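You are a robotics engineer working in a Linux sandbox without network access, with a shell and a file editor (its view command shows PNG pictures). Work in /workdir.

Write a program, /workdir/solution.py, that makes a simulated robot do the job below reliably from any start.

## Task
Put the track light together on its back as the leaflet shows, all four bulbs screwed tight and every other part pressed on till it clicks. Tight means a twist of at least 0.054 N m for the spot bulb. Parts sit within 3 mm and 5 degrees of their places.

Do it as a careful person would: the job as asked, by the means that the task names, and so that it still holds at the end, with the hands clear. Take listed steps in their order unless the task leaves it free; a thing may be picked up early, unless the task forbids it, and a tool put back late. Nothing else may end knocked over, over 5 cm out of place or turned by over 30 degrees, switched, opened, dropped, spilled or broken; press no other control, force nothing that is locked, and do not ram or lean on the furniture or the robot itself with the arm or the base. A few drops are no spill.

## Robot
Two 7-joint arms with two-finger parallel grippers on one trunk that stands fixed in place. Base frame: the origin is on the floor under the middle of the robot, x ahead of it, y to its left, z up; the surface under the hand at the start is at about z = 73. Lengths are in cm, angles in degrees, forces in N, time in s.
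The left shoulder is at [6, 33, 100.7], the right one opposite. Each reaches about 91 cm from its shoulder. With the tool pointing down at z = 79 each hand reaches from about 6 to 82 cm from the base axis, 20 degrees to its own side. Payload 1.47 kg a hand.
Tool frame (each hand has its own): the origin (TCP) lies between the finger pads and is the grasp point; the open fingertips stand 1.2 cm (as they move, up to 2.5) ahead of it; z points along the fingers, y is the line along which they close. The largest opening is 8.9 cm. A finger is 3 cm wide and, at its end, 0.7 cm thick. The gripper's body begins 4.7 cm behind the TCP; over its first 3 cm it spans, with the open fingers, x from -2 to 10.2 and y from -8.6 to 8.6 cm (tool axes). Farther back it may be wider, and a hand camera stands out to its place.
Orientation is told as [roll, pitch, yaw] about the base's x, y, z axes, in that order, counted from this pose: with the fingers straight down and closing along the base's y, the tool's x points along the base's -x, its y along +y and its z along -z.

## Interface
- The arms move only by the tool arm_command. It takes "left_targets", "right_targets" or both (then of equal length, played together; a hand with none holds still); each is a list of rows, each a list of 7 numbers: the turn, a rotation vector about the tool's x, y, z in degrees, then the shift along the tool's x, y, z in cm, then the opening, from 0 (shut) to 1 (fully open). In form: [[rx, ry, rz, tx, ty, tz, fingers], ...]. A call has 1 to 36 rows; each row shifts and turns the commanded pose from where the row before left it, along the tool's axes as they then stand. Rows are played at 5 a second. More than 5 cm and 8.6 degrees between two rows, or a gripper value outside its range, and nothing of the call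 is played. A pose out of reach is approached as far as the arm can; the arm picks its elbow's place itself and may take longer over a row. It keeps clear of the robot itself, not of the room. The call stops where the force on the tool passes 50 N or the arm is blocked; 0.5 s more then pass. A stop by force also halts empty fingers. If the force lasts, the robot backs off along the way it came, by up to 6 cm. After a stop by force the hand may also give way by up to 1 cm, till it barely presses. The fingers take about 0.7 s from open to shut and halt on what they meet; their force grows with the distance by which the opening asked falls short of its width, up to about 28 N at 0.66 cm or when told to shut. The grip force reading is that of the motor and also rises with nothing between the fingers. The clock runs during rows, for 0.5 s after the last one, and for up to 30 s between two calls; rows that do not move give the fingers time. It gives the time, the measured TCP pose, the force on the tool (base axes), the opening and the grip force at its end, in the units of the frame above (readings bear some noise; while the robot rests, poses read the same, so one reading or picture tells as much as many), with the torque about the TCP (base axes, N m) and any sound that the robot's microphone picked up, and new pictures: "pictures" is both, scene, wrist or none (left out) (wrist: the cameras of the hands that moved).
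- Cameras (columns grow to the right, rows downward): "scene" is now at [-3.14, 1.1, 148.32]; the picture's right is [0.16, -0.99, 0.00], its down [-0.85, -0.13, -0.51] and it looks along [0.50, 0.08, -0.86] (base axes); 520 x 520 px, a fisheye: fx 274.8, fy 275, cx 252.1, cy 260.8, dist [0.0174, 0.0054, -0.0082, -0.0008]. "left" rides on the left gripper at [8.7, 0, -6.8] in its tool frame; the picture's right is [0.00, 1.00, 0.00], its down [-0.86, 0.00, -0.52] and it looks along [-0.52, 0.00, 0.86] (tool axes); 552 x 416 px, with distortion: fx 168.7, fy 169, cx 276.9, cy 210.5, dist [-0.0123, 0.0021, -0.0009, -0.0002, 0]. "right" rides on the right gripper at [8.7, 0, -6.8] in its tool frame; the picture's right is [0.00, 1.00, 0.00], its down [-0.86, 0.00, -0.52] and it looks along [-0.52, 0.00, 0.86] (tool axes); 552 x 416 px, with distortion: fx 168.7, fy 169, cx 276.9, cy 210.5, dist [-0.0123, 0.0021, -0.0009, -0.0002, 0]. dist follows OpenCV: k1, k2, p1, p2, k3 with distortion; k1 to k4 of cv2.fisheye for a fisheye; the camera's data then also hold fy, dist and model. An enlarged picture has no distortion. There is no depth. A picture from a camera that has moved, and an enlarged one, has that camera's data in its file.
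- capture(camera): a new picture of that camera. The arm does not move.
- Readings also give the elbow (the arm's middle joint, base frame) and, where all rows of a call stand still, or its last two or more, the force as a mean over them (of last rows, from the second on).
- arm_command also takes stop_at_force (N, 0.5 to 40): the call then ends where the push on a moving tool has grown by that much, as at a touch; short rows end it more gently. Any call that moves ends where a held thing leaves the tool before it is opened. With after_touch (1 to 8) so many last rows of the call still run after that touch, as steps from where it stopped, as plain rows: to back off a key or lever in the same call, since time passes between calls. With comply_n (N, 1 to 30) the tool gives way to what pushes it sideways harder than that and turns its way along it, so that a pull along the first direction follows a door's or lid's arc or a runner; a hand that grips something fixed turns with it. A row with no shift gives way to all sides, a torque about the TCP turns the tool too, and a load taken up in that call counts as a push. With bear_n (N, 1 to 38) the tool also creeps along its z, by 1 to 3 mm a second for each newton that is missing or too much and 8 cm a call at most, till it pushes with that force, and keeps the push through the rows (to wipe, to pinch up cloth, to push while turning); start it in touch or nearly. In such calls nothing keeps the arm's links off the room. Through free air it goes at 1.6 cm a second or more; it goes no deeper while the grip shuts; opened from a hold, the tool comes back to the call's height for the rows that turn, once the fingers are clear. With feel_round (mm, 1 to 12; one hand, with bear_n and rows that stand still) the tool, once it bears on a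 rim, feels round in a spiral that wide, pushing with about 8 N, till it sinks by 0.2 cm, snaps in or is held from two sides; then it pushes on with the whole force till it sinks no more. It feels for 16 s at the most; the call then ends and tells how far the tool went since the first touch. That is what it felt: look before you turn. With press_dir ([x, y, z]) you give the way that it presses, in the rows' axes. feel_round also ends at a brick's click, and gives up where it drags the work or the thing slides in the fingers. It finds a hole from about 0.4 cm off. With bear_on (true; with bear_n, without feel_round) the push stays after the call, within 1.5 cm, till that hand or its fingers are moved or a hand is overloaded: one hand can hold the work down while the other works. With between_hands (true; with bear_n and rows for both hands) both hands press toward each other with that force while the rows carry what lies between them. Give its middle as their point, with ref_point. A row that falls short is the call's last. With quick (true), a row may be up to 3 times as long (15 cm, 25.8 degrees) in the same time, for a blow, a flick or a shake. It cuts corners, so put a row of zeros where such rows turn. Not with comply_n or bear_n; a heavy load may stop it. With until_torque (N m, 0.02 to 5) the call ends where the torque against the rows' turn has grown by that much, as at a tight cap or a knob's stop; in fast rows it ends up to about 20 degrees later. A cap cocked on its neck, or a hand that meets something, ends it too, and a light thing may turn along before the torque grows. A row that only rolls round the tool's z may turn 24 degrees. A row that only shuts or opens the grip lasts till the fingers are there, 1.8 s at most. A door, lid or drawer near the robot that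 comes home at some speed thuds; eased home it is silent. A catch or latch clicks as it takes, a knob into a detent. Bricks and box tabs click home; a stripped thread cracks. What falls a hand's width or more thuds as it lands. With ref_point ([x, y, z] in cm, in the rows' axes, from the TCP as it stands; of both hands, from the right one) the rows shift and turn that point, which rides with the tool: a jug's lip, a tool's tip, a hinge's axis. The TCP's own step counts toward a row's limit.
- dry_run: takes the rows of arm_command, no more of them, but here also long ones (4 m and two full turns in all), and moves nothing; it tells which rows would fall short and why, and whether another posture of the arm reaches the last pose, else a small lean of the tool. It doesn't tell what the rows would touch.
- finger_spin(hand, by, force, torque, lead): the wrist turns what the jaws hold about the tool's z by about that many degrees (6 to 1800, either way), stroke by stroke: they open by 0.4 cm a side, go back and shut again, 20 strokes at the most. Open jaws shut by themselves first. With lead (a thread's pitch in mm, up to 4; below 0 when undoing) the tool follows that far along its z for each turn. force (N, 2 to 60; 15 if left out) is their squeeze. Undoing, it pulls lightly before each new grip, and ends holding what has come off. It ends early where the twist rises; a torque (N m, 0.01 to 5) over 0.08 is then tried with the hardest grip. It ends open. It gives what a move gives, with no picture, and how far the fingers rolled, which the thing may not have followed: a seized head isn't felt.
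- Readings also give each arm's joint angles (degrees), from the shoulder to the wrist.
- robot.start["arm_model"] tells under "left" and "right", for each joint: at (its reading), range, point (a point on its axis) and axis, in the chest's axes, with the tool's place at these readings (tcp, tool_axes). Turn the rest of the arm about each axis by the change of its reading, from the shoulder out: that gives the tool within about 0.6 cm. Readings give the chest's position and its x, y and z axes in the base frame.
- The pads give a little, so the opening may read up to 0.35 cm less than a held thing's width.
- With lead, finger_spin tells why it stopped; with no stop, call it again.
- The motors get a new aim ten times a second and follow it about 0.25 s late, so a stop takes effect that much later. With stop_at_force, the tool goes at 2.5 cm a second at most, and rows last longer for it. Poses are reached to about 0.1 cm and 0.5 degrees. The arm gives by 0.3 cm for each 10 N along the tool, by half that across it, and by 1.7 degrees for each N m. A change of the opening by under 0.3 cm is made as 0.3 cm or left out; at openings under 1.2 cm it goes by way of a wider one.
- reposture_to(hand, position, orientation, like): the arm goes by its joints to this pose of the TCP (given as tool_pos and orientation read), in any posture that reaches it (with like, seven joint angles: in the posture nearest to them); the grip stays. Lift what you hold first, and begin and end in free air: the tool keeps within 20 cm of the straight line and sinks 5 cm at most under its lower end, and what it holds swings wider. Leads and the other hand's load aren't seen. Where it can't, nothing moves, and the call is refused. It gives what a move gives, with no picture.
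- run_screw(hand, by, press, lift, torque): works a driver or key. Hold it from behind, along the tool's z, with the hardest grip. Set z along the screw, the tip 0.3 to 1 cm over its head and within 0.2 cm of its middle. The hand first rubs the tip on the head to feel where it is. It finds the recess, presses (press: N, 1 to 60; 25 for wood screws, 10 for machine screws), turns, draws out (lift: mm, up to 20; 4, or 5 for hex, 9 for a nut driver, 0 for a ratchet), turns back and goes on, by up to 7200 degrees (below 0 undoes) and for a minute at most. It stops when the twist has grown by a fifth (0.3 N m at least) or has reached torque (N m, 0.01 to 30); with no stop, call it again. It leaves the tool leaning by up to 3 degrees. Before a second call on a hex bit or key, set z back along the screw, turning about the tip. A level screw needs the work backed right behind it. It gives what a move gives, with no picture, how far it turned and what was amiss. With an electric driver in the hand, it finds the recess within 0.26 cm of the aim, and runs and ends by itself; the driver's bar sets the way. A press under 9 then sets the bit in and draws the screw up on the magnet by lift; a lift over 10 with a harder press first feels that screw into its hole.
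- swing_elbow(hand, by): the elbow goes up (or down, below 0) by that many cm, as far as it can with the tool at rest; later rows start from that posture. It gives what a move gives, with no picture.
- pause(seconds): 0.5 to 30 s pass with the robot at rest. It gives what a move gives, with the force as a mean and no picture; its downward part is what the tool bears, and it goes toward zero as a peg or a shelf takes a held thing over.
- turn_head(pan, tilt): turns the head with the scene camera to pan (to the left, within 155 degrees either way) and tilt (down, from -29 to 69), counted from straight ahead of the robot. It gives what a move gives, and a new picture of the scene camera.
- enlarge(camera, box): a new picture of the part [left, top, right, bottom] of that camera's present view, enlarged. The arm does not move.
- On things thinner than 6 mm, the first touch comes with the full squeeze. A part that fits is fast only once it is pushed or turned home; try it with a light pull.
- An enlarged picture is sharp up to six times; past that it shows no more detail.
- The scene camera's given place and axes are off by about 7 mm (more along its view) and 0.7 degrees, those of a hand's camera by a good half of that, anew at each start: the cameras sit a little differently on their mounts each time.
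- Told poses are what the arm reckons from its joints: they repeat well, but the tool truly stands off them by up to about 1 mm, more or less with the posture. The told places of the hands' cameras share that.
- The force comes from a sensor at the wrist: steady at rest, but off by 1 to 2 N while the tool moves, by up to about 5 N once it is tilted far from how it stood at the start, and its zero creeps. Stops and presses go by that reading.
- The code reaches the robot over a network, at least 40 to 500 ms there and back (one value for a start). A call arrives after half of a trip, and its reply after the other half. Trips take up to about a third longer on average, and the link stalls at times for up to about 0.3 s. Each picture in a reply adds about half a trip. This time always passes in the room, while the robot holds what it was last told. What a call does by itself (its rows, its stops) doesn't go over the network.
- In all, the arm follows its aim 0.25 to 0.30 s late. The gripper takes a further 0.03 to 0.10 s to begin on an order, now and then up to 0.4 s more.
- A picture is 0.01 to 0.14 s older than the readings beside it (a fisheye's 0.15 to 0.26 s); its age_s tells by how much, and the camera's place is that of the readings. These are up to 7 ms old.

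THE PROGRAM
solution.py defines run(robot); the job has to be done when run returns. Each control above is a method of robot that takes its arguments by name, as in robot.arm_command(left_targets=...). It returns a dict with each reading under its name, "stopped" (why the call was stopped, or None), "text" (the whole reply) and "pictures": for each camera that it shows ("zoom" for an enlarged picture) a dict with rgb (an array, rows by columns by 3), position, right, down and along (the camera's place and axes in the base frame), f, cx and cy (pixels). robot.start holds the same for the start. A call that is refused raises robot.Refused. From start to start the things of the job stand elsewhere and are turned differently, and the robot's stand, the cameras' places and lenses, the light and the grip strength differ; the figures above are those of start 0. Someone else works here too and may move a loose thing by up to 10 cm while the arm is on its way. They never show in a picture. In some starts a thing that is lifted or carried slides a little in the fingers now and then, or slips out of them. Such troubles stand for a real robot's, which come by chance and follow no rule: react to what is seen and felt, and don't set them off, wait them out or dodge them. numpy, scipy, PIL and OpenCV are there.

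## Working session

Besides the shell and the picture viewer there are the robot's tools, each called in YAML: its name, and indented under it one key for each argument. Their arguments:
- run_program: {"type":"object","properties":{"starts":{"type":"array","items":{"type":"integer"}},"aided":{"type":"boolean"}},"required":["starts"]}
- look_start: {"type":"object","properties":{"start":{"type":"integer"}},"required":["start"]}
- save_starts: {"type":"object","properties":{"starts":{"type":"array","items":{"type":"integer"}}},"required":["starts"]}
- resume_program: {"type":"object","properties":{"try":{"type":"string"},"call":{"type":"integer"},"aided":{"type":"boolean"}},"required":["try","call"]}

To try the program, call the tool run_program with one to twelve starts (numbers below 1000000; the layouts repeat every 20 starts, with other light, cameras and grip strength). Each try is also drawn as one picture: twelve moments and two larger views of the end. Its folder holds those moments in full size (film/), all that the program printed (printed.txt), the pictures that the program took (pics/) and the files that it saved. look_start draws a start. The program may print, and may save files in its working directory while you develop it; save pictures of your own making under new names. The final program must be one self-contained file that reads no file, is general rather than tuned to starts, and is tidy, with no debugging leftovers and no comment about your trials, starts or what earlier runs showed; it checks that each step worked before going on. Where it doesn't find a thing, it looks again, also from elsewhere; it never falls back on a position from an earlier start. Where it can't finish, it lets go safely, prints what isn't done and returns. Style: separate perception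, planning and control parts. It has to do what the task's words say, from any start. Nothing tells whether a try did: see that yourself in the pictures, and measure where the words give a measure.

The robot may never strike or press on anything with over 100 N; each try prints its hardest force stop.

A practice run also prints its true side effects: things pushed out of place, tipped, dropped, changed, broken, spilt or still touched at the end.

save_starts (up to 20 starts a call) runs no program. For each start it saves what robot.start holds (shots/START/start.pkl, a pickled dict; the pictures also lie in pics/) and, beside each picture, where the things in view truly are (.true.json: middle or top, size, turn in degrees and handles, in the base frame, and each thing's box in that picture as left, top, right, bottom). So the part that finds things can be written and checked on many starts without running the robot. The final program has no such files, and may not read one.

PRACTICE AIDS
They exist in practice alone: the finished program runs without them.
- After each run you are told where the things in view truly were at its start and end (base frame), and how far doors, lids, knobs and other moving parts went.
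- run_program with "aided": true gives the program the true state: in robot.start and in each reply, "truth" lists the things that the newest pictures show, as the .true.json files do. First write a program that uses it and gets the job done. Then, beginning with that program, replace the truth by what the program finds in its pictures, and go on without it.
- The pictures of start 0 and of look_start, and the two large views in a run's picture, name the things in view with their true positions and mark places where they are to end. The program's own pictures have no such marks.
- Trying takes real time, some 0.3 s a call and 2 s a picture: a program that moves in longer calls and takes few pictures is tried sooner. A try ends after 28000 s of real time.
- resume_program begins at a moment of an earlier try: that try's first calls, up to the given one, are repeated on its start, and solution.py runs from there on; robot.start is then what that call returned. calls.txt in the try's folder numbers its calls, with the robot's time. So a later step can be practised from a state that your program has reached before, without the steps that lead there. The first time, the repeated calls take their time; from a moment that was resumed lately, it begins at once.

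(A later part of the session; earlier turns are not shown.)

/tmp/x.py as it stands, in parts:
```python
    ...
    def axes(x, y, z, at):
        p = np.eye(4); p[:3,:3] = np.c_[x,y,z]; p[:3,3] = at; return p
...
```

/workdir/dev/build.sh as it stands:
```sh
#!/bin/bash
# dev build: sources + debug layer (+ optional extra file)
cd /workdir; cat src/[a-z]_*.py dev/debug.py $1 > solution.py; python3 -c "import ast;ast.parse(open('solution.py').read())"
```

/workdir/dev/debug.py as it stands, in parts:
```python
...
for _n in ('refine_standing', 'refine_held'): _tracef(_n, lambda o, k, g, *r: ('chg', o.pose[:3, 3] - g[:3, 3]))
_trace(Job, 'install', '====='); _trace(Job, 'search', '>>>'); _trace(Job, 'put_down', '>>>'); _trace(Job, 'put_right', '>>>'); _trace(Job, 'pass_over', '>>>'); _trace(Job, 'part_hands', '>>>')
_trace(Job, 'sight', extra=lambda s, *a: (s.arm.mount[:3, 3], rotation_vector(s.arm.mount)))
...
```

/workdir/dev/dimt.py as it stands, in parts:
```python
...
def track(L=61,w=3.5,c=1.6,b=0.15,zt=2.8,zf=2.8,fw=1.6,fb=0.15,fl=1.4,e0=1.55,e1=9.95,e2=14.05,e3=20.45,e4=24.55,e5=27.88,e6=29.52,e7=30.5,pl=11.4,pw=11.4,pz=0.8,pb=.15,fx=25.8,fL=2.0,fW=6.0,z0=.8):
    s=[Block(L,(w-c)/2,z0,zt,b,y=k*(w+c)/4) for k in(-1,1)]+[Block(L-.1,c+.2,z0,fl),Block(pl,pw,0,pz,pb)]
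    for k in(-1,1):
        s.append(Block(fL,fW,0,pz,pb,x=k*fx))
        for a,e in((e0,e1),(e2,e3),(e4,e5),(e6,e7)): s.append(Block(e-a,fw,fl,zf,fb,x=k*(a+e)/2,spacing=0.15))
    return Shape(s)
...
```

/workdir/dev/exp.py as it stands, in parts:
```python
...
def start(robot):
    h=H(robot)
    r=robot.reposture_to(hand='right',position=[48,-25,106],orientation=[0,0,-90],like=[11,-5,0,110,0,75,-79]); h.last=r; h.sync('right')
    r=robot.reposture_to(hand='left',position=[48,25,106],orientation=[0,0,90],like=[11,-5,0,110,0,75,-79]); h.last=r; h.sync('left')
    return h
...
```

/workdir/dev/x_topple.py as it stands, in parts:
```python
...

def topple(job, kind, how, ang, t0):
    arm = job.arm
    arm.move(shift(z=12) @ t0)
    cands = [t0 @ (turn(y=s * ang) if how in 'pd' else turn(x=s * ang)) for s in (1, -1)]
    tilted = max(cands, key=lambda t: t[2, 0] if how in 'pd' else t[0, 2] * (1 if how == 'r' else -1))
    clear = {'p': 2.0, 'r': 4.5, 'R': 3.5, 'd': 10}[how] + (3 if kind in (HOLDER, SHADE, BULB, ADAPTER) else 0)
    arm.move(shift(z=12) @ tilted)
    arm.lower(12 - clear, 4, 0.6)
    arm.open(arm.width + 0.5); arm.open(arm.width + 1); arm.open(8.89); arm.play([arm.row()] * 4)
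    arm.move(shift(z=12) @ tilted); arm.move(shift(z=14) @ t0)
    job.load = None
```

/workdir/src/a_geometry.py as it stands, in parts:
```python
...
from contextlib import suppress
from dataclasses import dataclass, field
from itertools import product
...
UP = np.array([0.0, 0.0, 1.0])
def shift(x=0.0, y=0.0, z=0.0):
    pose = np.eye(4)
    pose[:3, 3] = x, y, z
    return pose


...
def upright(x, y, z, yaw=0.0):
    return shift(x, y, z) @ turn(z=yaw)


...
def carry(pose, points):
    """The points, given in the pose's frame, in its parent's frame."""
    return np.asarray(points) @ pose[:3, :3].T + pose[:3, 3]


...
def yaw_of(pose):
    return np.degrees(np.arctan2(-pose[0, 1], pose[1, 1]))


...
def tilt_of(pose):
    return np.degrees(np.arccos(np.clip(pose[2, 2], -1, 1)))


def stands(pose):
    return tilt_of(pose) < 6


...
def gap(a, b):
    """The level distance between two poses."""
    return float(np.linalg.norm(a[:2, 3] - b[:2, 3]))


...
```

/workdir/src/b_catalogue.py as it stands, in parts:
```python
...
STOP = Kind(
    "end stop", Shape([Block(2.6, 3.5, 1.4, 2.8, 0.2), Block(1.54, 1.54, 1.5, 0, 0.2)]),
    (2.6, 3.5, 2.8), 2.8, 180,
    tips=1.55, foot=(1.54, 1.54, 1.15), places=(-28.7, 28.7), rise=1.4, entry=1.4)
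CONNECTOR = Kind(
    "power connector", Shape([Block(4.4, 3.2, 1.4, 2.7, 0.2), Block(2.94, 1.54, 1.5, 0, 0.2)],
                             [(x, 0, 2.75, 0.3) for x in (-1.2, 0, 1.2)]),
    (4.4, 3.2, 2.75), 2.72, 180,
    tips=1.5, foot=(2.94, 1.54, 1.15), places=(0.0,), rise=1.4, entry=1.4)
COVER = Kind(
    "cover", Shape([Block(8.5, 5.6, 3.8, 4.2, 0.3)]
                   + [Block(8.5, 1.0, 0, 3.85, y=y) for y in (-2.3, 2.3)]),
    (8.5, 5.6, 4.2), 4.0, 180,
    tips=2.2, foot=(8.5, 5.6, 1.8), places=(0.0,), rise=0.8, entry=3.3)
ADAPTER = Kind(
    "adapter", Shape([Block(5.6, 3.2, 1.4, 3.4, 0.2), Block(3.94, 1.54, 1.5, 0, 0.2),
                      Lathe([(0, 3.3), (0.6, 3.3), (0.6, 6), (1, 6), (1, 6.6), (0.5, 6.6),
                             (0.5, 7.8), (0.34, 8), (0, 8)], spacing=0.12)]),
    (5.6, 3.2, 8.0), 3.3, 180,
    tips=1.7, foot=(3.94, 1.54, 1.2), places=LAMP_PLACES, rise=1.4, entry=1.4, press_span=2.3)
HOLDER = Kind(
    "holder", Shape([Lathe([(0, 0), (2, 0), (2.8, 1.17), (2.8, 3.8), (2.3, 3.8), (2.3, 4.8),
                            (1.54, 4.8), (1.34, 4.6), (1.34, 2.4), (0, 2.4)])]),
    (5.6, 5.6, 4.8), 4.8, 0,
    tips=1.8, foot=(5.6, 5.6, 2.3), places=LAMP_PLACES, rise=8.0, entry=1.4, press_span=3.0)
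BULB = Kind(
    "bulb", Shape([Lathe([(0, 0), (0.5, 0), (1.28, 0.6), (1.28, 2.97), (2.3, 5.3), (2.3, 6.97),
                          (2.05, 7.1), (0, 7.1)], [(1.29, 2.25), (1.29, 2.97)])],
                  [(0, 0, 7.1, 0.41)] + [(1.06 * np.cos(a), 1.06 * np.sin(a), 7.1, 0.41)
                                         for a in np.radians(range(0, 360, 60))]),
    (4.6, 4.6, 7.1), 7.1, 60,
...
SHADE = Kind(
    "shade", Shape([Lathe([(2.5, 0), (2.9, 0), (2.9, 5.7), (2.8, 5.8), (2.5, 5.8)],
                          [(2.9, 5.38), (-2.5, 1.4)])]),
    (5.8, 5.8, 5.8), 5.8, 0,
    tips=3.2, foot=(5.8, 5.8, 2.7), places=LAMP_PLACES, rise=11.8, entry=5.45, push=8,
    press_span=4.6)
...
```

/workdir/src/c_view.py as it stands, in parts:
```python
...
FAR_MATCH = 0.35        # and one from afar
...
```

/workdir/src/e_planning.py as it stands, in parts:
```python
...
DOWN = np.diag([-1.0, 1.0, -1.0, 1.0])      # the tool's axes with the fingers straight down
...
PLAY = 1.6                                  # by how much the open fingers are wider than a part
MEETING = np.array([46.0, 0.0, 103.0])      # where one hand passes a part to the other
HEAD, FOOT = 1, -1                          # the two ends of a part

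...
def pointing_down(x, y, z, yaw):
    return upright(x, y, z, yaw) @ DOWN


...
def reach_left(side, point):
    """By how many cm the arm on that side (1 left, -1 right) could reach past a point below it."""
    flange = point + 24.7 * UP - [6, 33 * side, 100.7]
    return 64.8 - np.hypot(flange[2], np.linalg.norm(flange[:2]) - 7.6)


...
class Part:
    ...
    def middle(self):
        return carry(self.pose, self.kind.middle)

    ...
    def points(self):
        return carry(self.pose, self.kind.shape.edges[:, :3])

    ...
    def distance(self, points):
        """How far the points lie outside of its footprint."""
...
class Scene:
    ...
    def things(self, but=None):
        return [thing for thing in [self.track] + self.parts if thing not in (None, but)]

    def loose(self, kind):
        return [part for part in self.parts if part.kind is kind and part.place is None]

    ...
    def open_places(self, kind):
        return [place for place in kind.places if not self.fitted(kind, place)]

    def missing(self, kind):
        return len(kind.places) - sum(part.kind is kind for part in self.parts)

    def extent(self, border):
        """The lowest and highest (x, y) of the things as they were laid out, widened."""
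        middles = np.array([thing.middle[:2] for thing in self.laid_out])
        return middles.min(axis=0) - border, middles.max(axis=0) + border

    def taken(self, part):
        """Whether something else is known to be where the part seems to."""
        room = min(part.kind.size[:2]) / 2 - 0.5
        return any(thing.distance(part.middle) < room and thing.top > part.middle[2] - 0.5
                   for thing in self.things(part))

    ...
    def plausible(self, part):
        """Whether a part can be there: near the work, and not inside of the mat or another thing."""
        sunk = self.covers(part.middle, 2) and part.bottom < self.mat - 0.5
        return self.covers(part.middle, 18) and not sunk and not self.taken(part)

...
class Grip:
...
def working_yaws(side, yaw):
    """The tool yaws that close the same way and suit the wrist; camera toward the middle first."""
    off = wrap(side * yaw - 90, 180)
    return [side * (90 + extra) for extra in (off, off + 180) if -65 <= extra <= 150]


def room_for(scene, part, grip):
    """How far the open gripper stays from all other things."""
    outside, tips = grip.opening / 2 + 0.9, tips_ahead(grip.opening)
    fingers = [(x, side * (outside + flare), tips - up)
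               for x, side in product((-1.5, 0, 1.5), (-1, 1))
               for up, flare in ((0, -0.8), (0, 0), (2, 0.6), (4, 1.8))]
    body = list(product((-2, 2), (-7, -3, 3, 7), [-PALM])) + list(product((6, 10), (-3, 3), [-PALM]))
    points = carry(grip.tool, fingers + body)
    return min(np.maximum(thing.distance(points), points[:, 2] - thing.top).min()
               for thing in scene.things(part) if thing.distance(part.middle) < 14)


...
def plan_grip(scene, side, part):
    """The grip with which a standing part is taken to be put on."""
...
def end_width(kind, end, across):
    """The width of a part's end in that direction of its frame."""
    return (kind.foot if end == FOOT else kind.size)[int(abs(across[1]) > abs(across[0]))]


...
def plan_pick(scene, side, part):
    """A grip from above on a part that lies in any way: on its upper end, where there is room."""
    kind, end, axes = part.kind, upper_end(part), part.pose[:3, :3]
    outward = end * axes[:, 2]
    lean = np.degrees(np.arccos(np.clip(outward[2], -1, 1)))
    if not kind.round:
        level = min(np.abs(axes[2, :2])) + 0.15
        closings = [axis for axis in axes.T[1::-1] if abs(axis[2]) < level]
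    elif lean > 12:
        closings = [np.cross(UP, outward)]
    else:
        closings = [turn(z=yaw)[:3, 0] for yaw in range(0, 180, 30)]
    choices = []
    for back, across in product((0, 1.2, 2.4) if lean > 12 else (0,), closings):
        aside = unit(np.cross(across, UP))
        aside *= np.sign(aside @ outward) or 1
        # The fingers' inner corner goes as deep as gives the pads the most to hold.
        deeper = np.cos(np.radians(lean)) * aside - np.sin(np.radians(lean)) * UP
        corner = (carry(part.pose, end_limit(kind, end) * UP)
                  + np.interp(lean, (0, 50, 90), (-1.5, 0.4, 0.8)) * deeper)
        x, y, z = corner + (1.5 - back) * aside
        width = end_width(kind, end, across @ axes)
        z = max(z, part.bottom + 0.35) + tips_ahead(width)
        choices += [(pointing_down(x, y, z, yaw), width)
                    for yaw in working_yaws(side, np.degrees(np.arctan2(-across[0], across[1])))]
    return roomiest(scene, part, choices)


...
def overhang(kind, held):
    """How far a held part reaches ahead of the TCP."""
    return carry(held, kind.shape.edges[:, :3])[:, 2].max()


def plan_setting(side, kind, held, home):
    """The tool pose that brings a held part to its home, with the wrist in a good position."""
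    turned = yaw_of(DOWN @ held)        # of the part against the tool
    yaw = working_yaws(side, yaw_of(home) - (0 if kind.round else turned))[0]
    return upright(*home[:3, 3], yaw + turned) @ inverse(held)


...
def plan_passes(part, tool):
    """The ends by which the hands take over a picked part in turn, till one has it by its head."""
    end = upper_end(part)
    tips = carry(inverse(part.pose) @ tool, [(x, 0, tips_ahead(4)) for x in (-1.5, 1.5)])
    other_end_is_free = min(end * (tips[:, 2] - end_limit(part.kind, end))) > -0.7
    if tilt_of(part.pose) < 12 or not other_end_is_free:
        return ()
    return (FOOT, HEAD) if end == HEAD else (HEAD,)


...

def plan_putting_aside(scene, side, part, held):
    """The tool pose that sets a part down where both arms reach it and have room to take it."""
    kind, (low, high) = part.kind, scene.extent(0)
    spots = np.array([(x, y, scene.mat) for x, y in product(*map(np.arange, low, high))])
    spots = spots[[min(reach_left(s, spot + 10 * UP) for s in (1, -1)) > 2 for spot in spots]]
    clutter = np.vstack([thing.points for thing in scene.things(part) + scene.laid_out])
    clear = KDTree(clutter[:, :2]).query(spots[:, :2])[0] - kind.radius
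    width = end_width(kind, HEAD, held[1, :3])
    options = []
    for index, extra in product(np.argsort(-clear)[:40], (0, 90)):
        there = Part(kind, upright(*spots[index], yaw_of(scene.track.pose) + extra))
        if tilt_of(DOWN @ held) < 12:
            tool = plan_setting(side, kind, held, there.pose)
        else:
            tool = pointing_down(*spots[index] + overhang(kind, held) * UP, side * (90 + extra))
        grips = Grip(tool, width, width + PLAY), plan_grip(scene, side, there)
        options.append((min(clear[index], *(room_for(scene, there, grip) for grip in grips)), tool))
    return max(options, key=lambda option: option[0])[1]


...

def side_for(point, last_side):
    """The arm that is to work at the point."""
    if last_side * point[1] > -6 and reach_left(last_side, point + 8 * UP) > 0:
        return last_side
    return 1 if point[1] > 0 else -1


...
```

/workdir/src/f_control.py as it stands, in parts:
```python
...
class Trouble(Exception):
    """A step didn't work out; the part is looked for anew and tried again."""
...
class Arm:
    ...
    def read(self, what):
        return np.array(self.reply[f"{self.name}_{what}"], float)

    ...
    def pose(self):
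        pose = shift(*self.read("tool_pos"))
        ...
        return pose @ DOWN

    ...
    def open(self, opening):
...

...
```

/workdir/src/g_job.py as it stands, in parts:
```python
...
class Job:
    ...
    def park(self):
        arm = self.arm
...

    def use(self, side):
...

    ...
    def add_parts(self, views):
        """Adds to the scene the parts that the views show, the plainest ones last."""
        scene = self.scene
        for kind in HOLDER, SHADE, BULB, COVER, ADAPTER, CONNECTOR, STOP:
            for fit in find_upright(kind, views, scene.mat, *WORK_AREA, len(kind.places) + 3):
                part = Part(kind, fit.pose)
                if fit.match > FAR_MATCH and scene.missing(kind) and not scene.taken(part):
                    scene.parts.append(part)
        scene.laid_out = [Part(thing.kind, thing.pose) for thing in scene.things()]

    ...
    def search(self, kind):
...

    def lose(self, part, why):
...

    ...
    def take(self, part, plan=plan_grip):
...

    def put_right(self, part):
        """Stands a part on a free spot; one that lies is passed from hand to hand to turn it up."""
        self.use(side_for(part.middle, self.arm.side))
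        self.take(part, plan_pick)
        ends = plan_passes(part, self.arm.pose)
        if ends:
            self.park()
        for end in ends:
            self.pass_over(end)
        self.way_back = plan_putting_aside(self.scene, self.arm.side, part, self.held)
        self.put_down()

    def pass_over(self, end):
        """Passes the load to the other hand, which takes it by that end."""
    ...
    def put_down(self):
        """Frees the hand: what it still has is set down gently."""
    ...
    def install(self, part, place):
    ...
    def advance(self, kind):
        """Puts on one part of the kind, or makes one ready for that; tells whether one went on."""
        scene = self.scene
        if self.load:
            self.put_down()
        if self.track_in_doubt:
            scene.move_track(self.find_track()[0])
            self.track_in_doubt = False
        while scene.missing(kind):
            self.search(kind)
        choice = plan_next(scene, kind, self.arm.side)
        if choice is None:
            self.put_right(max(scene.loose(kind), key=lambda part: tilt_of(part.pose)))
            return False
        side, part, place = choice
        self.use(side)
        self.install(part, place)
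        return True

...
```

View /tmp/m.png

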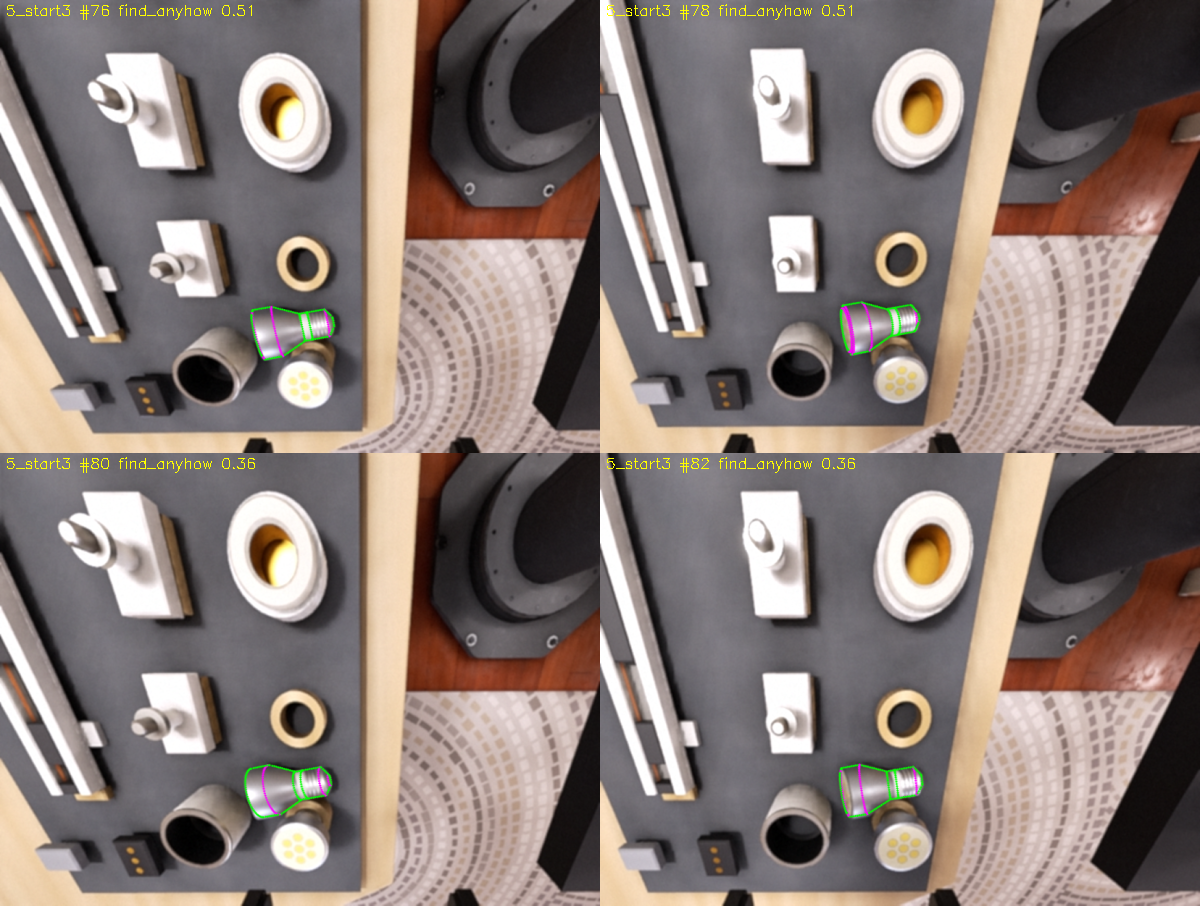

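```bash
cd /workdir && python3 - <<'E'
def sub(f,a,b):
    s=open(f).read(); assert s.count(a)==1,(f,a,s.count(a)); open(f,'w').write(s.replace(a,b))
sub('src/a_geometry.py','import dataclass, field','import dataclass, field, replace')
f='src/e_planning.py'
sub(f,'''    def taken(self, part):
        """Whether something else is known to be where the part seems to."""
        room = min(part.kind.size[:2]) / 2 - 0.5
''','''    def taken(self, part, room):
        """Whether something else is known to come that near to the part's middle."""
''')
sub(f,"not self.taken(part)","not self.taken(part, -0.3)")
sub(f,'''    return min(np.maximum(thing.distance(points), points[:, 2] - thing.top).min()
               for thing in scene.things(part) if thing.distance(part.middle) < 14)''','''    return min((np.maximum(thing.distance(points), points[:, 2] - thing.top).min()
                for thing in scene.things(part) if thing.distance(part.middle) < 14), default=14)''')
s=open(f).read()
a=s.index('def plan_putting_aside'); b=s.index('def side_for')
s=s[:a]+'''# Setting a part down

def plan_putting_down(side, kind, held, spot):
    """The tool pose that brings a held part to rest on the spot, on its foot if it is held so."""
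    if tilt_of(DOWN @ held) < LEANING:
        return plan_setting(side, kind, held, spot)
    tool = pointing_down(*spot[:3, 3], working_yaws(side, yaw_of(spot))[0])
    return tool @ shift(*-carry(held, kind.middle)[:2], -overhang(kind, held))


def plan_putting_aside(scene, side, part, held):
    """The tool pose that sets a held part down where there is room, best in reach of both arms."""
    scene = replace(scene, parts=[other for other in scene.parts if other is not part])
    kind, width = part.kind, end_width(part.kind, HEAD, held[1, :3])
    card_stands = [thing for thing in scene.laid_out if thing.kind in (ADAPTER, BULB)]
    clutter = KDTree(np.vstack([thing.points[:, :2] for thing in scene.things() + card_stands]))
    spots = sorted(product(*map(np.arange, *scene.extent(0)), [scene.mat]),
                   key=lambda spot: -clutter.query(spot[:2])[0])
    options = []
    for sides in [side], [1, -1]:
        reached = [spot for spot in spots if all(reach_left(s, spot + 10 * UP) > 2 for s in sides)]
        for spot, extra in product(reached[:60], (0, 90)):
            tool = plan_putting_down(side, kind, held, upright(*spot, yaw_of(scene.track.pose) + extra))
            there = Part(kind, tool @ held)
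            grips = Grip(tool, width, width + PLAY), plan_grip(scene, side, there)
            room = min(clutter.query(there.points[:, :2])[0].min(),
                       *(room_for(scene, there, grip) for grip in grips))
            options.append((min(room, 1 + 0.1 * room) + 0.8 * len(sides), tool))
    return max(options, key=lambda option: option[0])[1]


# What to do next, and where to look

def spare_reach(side, kind, pose):
    return reach_left(side, pose[:3, 3] + (kind.tips + 6) * UP)


def plan_next(scene, kind, last_side):
    """The (side, part, place) to do next: outer places first, short ways, few changes of arm."""
    options = []
    for side, part in product((1, -1), scene.loose(kind)):
        if not stands(part.pose) or room_for(scene, part, plan_grip(scene, side, part)) < -0.1:
            continue
        for place in scene.open_places(kind):
            home = scene.home(kind, place)
            spare = min(spare_reach(side, kind, pose) for pose in (part.pose, home))
            way = gap(part.pose, home)
            cost = (way - 2 * abs(place) - 0.5 * side * home[1, 3] - min(spare, 8)
                    + 60 * (side != last_side) + 100 * (side * home[1, 3] < -6)
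                    - 300 * (way < 1))          # one that sits there already comes first
            if spare > 0:
                options.append((cost, side, part, place))
    return min(options, key=lambda option: option[0])[1:] if options else None


def plan_place(scene, side, kind, held):
    """A place that a part can be taken to as it is held, if there is one."""
    square = tilt_of(DOWN @ held) < LEANING and (kind.round or abs(held[1, 1]) > 0.9)
    spares = {place: spare_reach(side, kind, scene.home(kind, place))
              for place in scene.open_places(kind)}
    return max(spares, key=spares.get) if square and max(spares.values()) > 0 else None


'''+s[b:]
s=s.replace('''HEAD, FOOT = 1, -1 ''','''LEANING = 12.0                              # the tilt that the wrist alone can take out of a part
HEAD, FOOT = 1, -1 ''').replace('lean > 12','lean > LEANING').replace('tilt_of(part.pose) < 12','tilt_of(part.pose) < LEANING')
open(f,'w').write(s)
f='src/g_job.py'
sub(f,'''                if fit.match > FAR_MATCH and scene.missing(kind) and not scene.taken(part):''','''                taken = scene.taken(part, min(kind.size[:2]) / 2 - 0.5)
                if fit.match > FAR_MATCH and scene.missing(kind) and not taken:''')
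sub(f,'tilt_of(part.pose) < 12','tilt_of(part.pose) < LEANING')
sub(f,'''    def put_right(self, part):
        """Stands a part on a free spot; one that lies is passed from hand to hand to turn it up."""
''','''    def pick_up(self, part):
        """Takes a part in whatever way it can; one that lies goes from hand to hand till it is up."""
''')
sub(f,'''            self.pass_over(end)
        self.way_back = plan_putting_aside(self.scene, self.arm.side, part, self.held)
        self.put_down()
''','''            self.pass_over(end)
''')
sub(f,'''        if choice is None:
            self.put_right(max(scene.loose(kind), key=lambda part: tilt_of(part.pose)))
            return False
        side, part, place = choice
        self.use(side)
        self.install(part, place)
''','''        if choice:
            side, part, place = choice
            self.use(side)
        else:
            part = max(scene.loose(kind), key=lambda part: tilt_of(part.pose))
            self.pick_up(part)
            place = plan_place(scene, self.arm.side, kind, self.held)
        if place is None:
            self.way_back = plan_putting_aside(scene, self.arm.side, part, self.held)
            self.put_down()
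            return False
        self.install(part, place)
''')
sub('dev/debug.py',"'put_right'","'pick_up'")
E
sed -n '/dropped/,$p' runs/025_start22/log.txt | grep -E "find_again|refine_|stopped|straddle|PRINT" | head -16 | cut -c1-250; sed -n '/dropped/,$p' runs/025_start31/log.txt | grep -B6 -A3 "left the tool" | cut -c1-250
```

```text
 172.0 #82 PRINT dropped
 216.0 #91 PRINT part [60.51 -9.54 76.75] [-0.01 -0.00 -1.00]
 231.8 #94    find_again cover -> <60.40 -9.44 78.72 y90.2 t1.2,0.5> m=0.66
 235.5 #97    refine_freely cover <60.40 -9.44 78.72 y90.2 t1.2,0.5> -> <60.49 -9.53 78.86 y89.7 t0.5,0.1> m=0.51 chg [0.11 -0.07 0.14] [0.40 -0.72 -0.46] each (0.51)
 235.5 #97 < straddle cover<60.49 -9.53 78.86 y89.7 t0.5,0.1> grip<60.41 -9.46 78.31 y-179.8 t0.0,0.0> 8.50/8.89 -> True
 239.7 #98    . r arm_ 8  (60.63 -8.21 79.52) (-1.50 0.50 -179.60) F (-0.40 -0.40 0.10) T (0.07 -0.05 -0.01) w 0.00 q (30 36 -7 96 7 46 18) stopped in row 8 (right hand): the held thing left the tool; the commanded pose is now the measured one
 248.7 #103    find_again cover -> <60.38 -8.97 78.65 y90.9 t1.5,2.5> m=0.49
 248.7 #103 PRINT T it isn't where it was
 290.9 #111 PRINT part [60.62 -8.89 76.75] [-0.01 -0.00 -1.00]
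 305.9 #114    find_again cover -> <60.57 -8.89 78.80 y87.6 t0.7,-0.1> m=0.55
 309.6 #117    refine_freely cover <60.57 -8.89 78.80 y87.6 t0.7,-0.1> -> <60.58 -8.88 78.84 y87.9 t0.6,0.1> m=0.51 chg [0.01 -0.00 0.05] [-0.20 -0.12 0.26] each (0.51)
 309.6 #117 < straddle cover<60.58 -8.88 78.84 y87.9 t0.6,0.1> grip<60.58 -8.88 78.37 y177.6 t0.0,0.0> 8.50/8.89 -> True
 313.0 #118    . r arm_ 8  (61.21 -9.46 79.57) (0.30 0.40 177.60) F (0.00 0.00 -0.90) T (0.01 -0.01 0.01) w 0.00 q (34 37 -13 95 10 48 19) stopped in row 7 (right hand): the held thing left the tool; the commanded pose is now the measured one
 318.1 #122    find_again cover -> <60.52 -8.79 78.95 y90.6 t2.0,1.8> m=0.37
 321.7 #125    refine_freely cover <60.52 -8.79 78.95 y90.6 t2.0,1.8> -> <59.88 -9.12 78.56 y90.5 t3.5,1.3> m=0.38 chg [-0.70 -0.32 -0.39] [0.55 1.54 -0.19] each (0.38)
 321.7 #125 < straddle cover<60.52 -8.79 78.95 y90.6 t2.0,1.8> grip<60.56 -8.84 78.58 y-179.3 t0.0,0.0> 8.50/8.89 -> False
 234.5 #94    find_again power connector -> <60.45 -8.62 77.36 y-0.1 t-0.2,0.8> m=0.67
 236.5 #95    . r arm_ 1  (60.52 -8.69 81.06) (0.20 -0.10 180.00) F (-0.30 0.50 0.10) T (-0.07 -0.03 0.00) w 3.16 q (21 34 2 95 -2 50 25)
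 238.7 #96    . r arm_ 6 {'stop_at_force': 10} (60.44 -8.66 78.73) (0.20 -0.10 -180.00) F (-0.50 -0.10 0.30) T (0.01 -0.06 -0.01) w 3.16 q (21 36 2 96 -2 47 25)
 238.7 #97    refine_freely power connector <60.45 -8.62 77.36 y-0.1 t-0.2,0.8> -> <60.40 -8.60 77.35 y-0.5 t-0.1,-0.5> m=0.77 chg [-0.05 0.05 -0.01] [1.24 0.08 -0.41] each (0.77)
 238.7 #97 < straddle power connector<60.40 -8.60 77.35 y-0.5 t-0.1,-0.5> grip<60.43 -8.64 78.72 y179.9 t0.0,0.0> 1.54/3.14 -> True
 242.4 #98    . r arm_ 8  (60.45 -8.63 78.75) (0.20 -0.10 -180.00) F (-0.50 0.00 0.30) T (-0.01 -0.07 -0.01) w 1.52 q (21 36 2 96 -2 47 25)
 244.2 #99    . r arm_ 19  (60.38 -8.70 88.56) (0.00 0.40 -180.00) F (-0.60 0.20 0.10) T (-0.02 -0.06 -0.01) w 0.00 q (21 28 3 92 -2 58 25) stopped in row 5 (right hand): the held thing left the tool; the commanded pose is now the measured one
 244.2 #99 PRINT T it slipped in the fingers
 244.2 #99 >>> put_down
 246.0 #100    . r arm_ 3  (60.39 -8.69 88.57) (0.00 0.30 -179.90) F (-0.50 0.20 -0.10) T (-0.03 -0.07 0.00) w 1.61 q (21 28 3 92 -2 59 25)
```

```bash
cd /workdir && python3 - <<'E'
def sub(f,a,b):
    s=open(f).read(); assert s.count(a)==1,(f,a,s.count(a)); open(f,'w').write(s.replace(a,b))
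sub('src/e_planning.py','''        closings = [axis for axis in axes.T[1::-1] if abs(axis[2]) < level]
''','''        closings = [axis for axis in axes.T[1::-1] if abs(axis[2]) < level]
        closings = closings[:1] if (kind, end) == (COVER, FOOT) else closings   # its ends are open
''')
s=open('dev/x_topple.py').read()
t=s[s.index('def topple'):]
open('dev/x_full.py','w').write('''

# ---- dev: full job, with parts toppled on purpose
import os as _os, re as _re
SCEN = [[(STOP,1,'p',62),(BULB,-1,'r',50)],[(CONNECTOR,1,'r',60),(HOLDER,-1,'r',60)],[(COVER,-1,'r',70),(SHADE,1,'r',60)],
        [(COVER,-1,'u',0),(ADAPTER,1,'r',40)],[(STOP,-1,'u',0),(BULB,1,'u',0)],[(ADAPTER,1,'p',60),(SHADE,-1,'u',0)],
        [(STOP,1,'R',50),(HOLDER,-1,'u',0)],[(CONNECTOR,1,'u',0),(BULB,1,'r',50)],[(ADAPTER,-1,'R',60),(SHADE,1,'p',60)],
        [(HOLDER,1,'p',70),(BULB,1,'p',45)],[],[]]
_todo = list(SCEN[int(_re.search(r'start(\\d+)', _os.getcwd())[1]) % 12])
_install = Job.install
def _inst(job, part, place):
    for sc in _todo:
        kind, side, how, ang = sc
        if kind is part.kind and side == job.arm.side and not job.load:
            _todo.remove(sc); print('TEST', kind.name, how); job.take(part)
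            if how == 'u':
                job.park(); job.pass_over(FOOT); job.put_down(); job.lose(part, 'turned over')
            topple(job, kind, how, ang, job.arm.pose)
            raise Trouble('toppled')
    return _install(job, part, place)
Job.install = _inst
'''+t)
E
dev/build.sh dev/x_full.py
```

```text
(no output)
```

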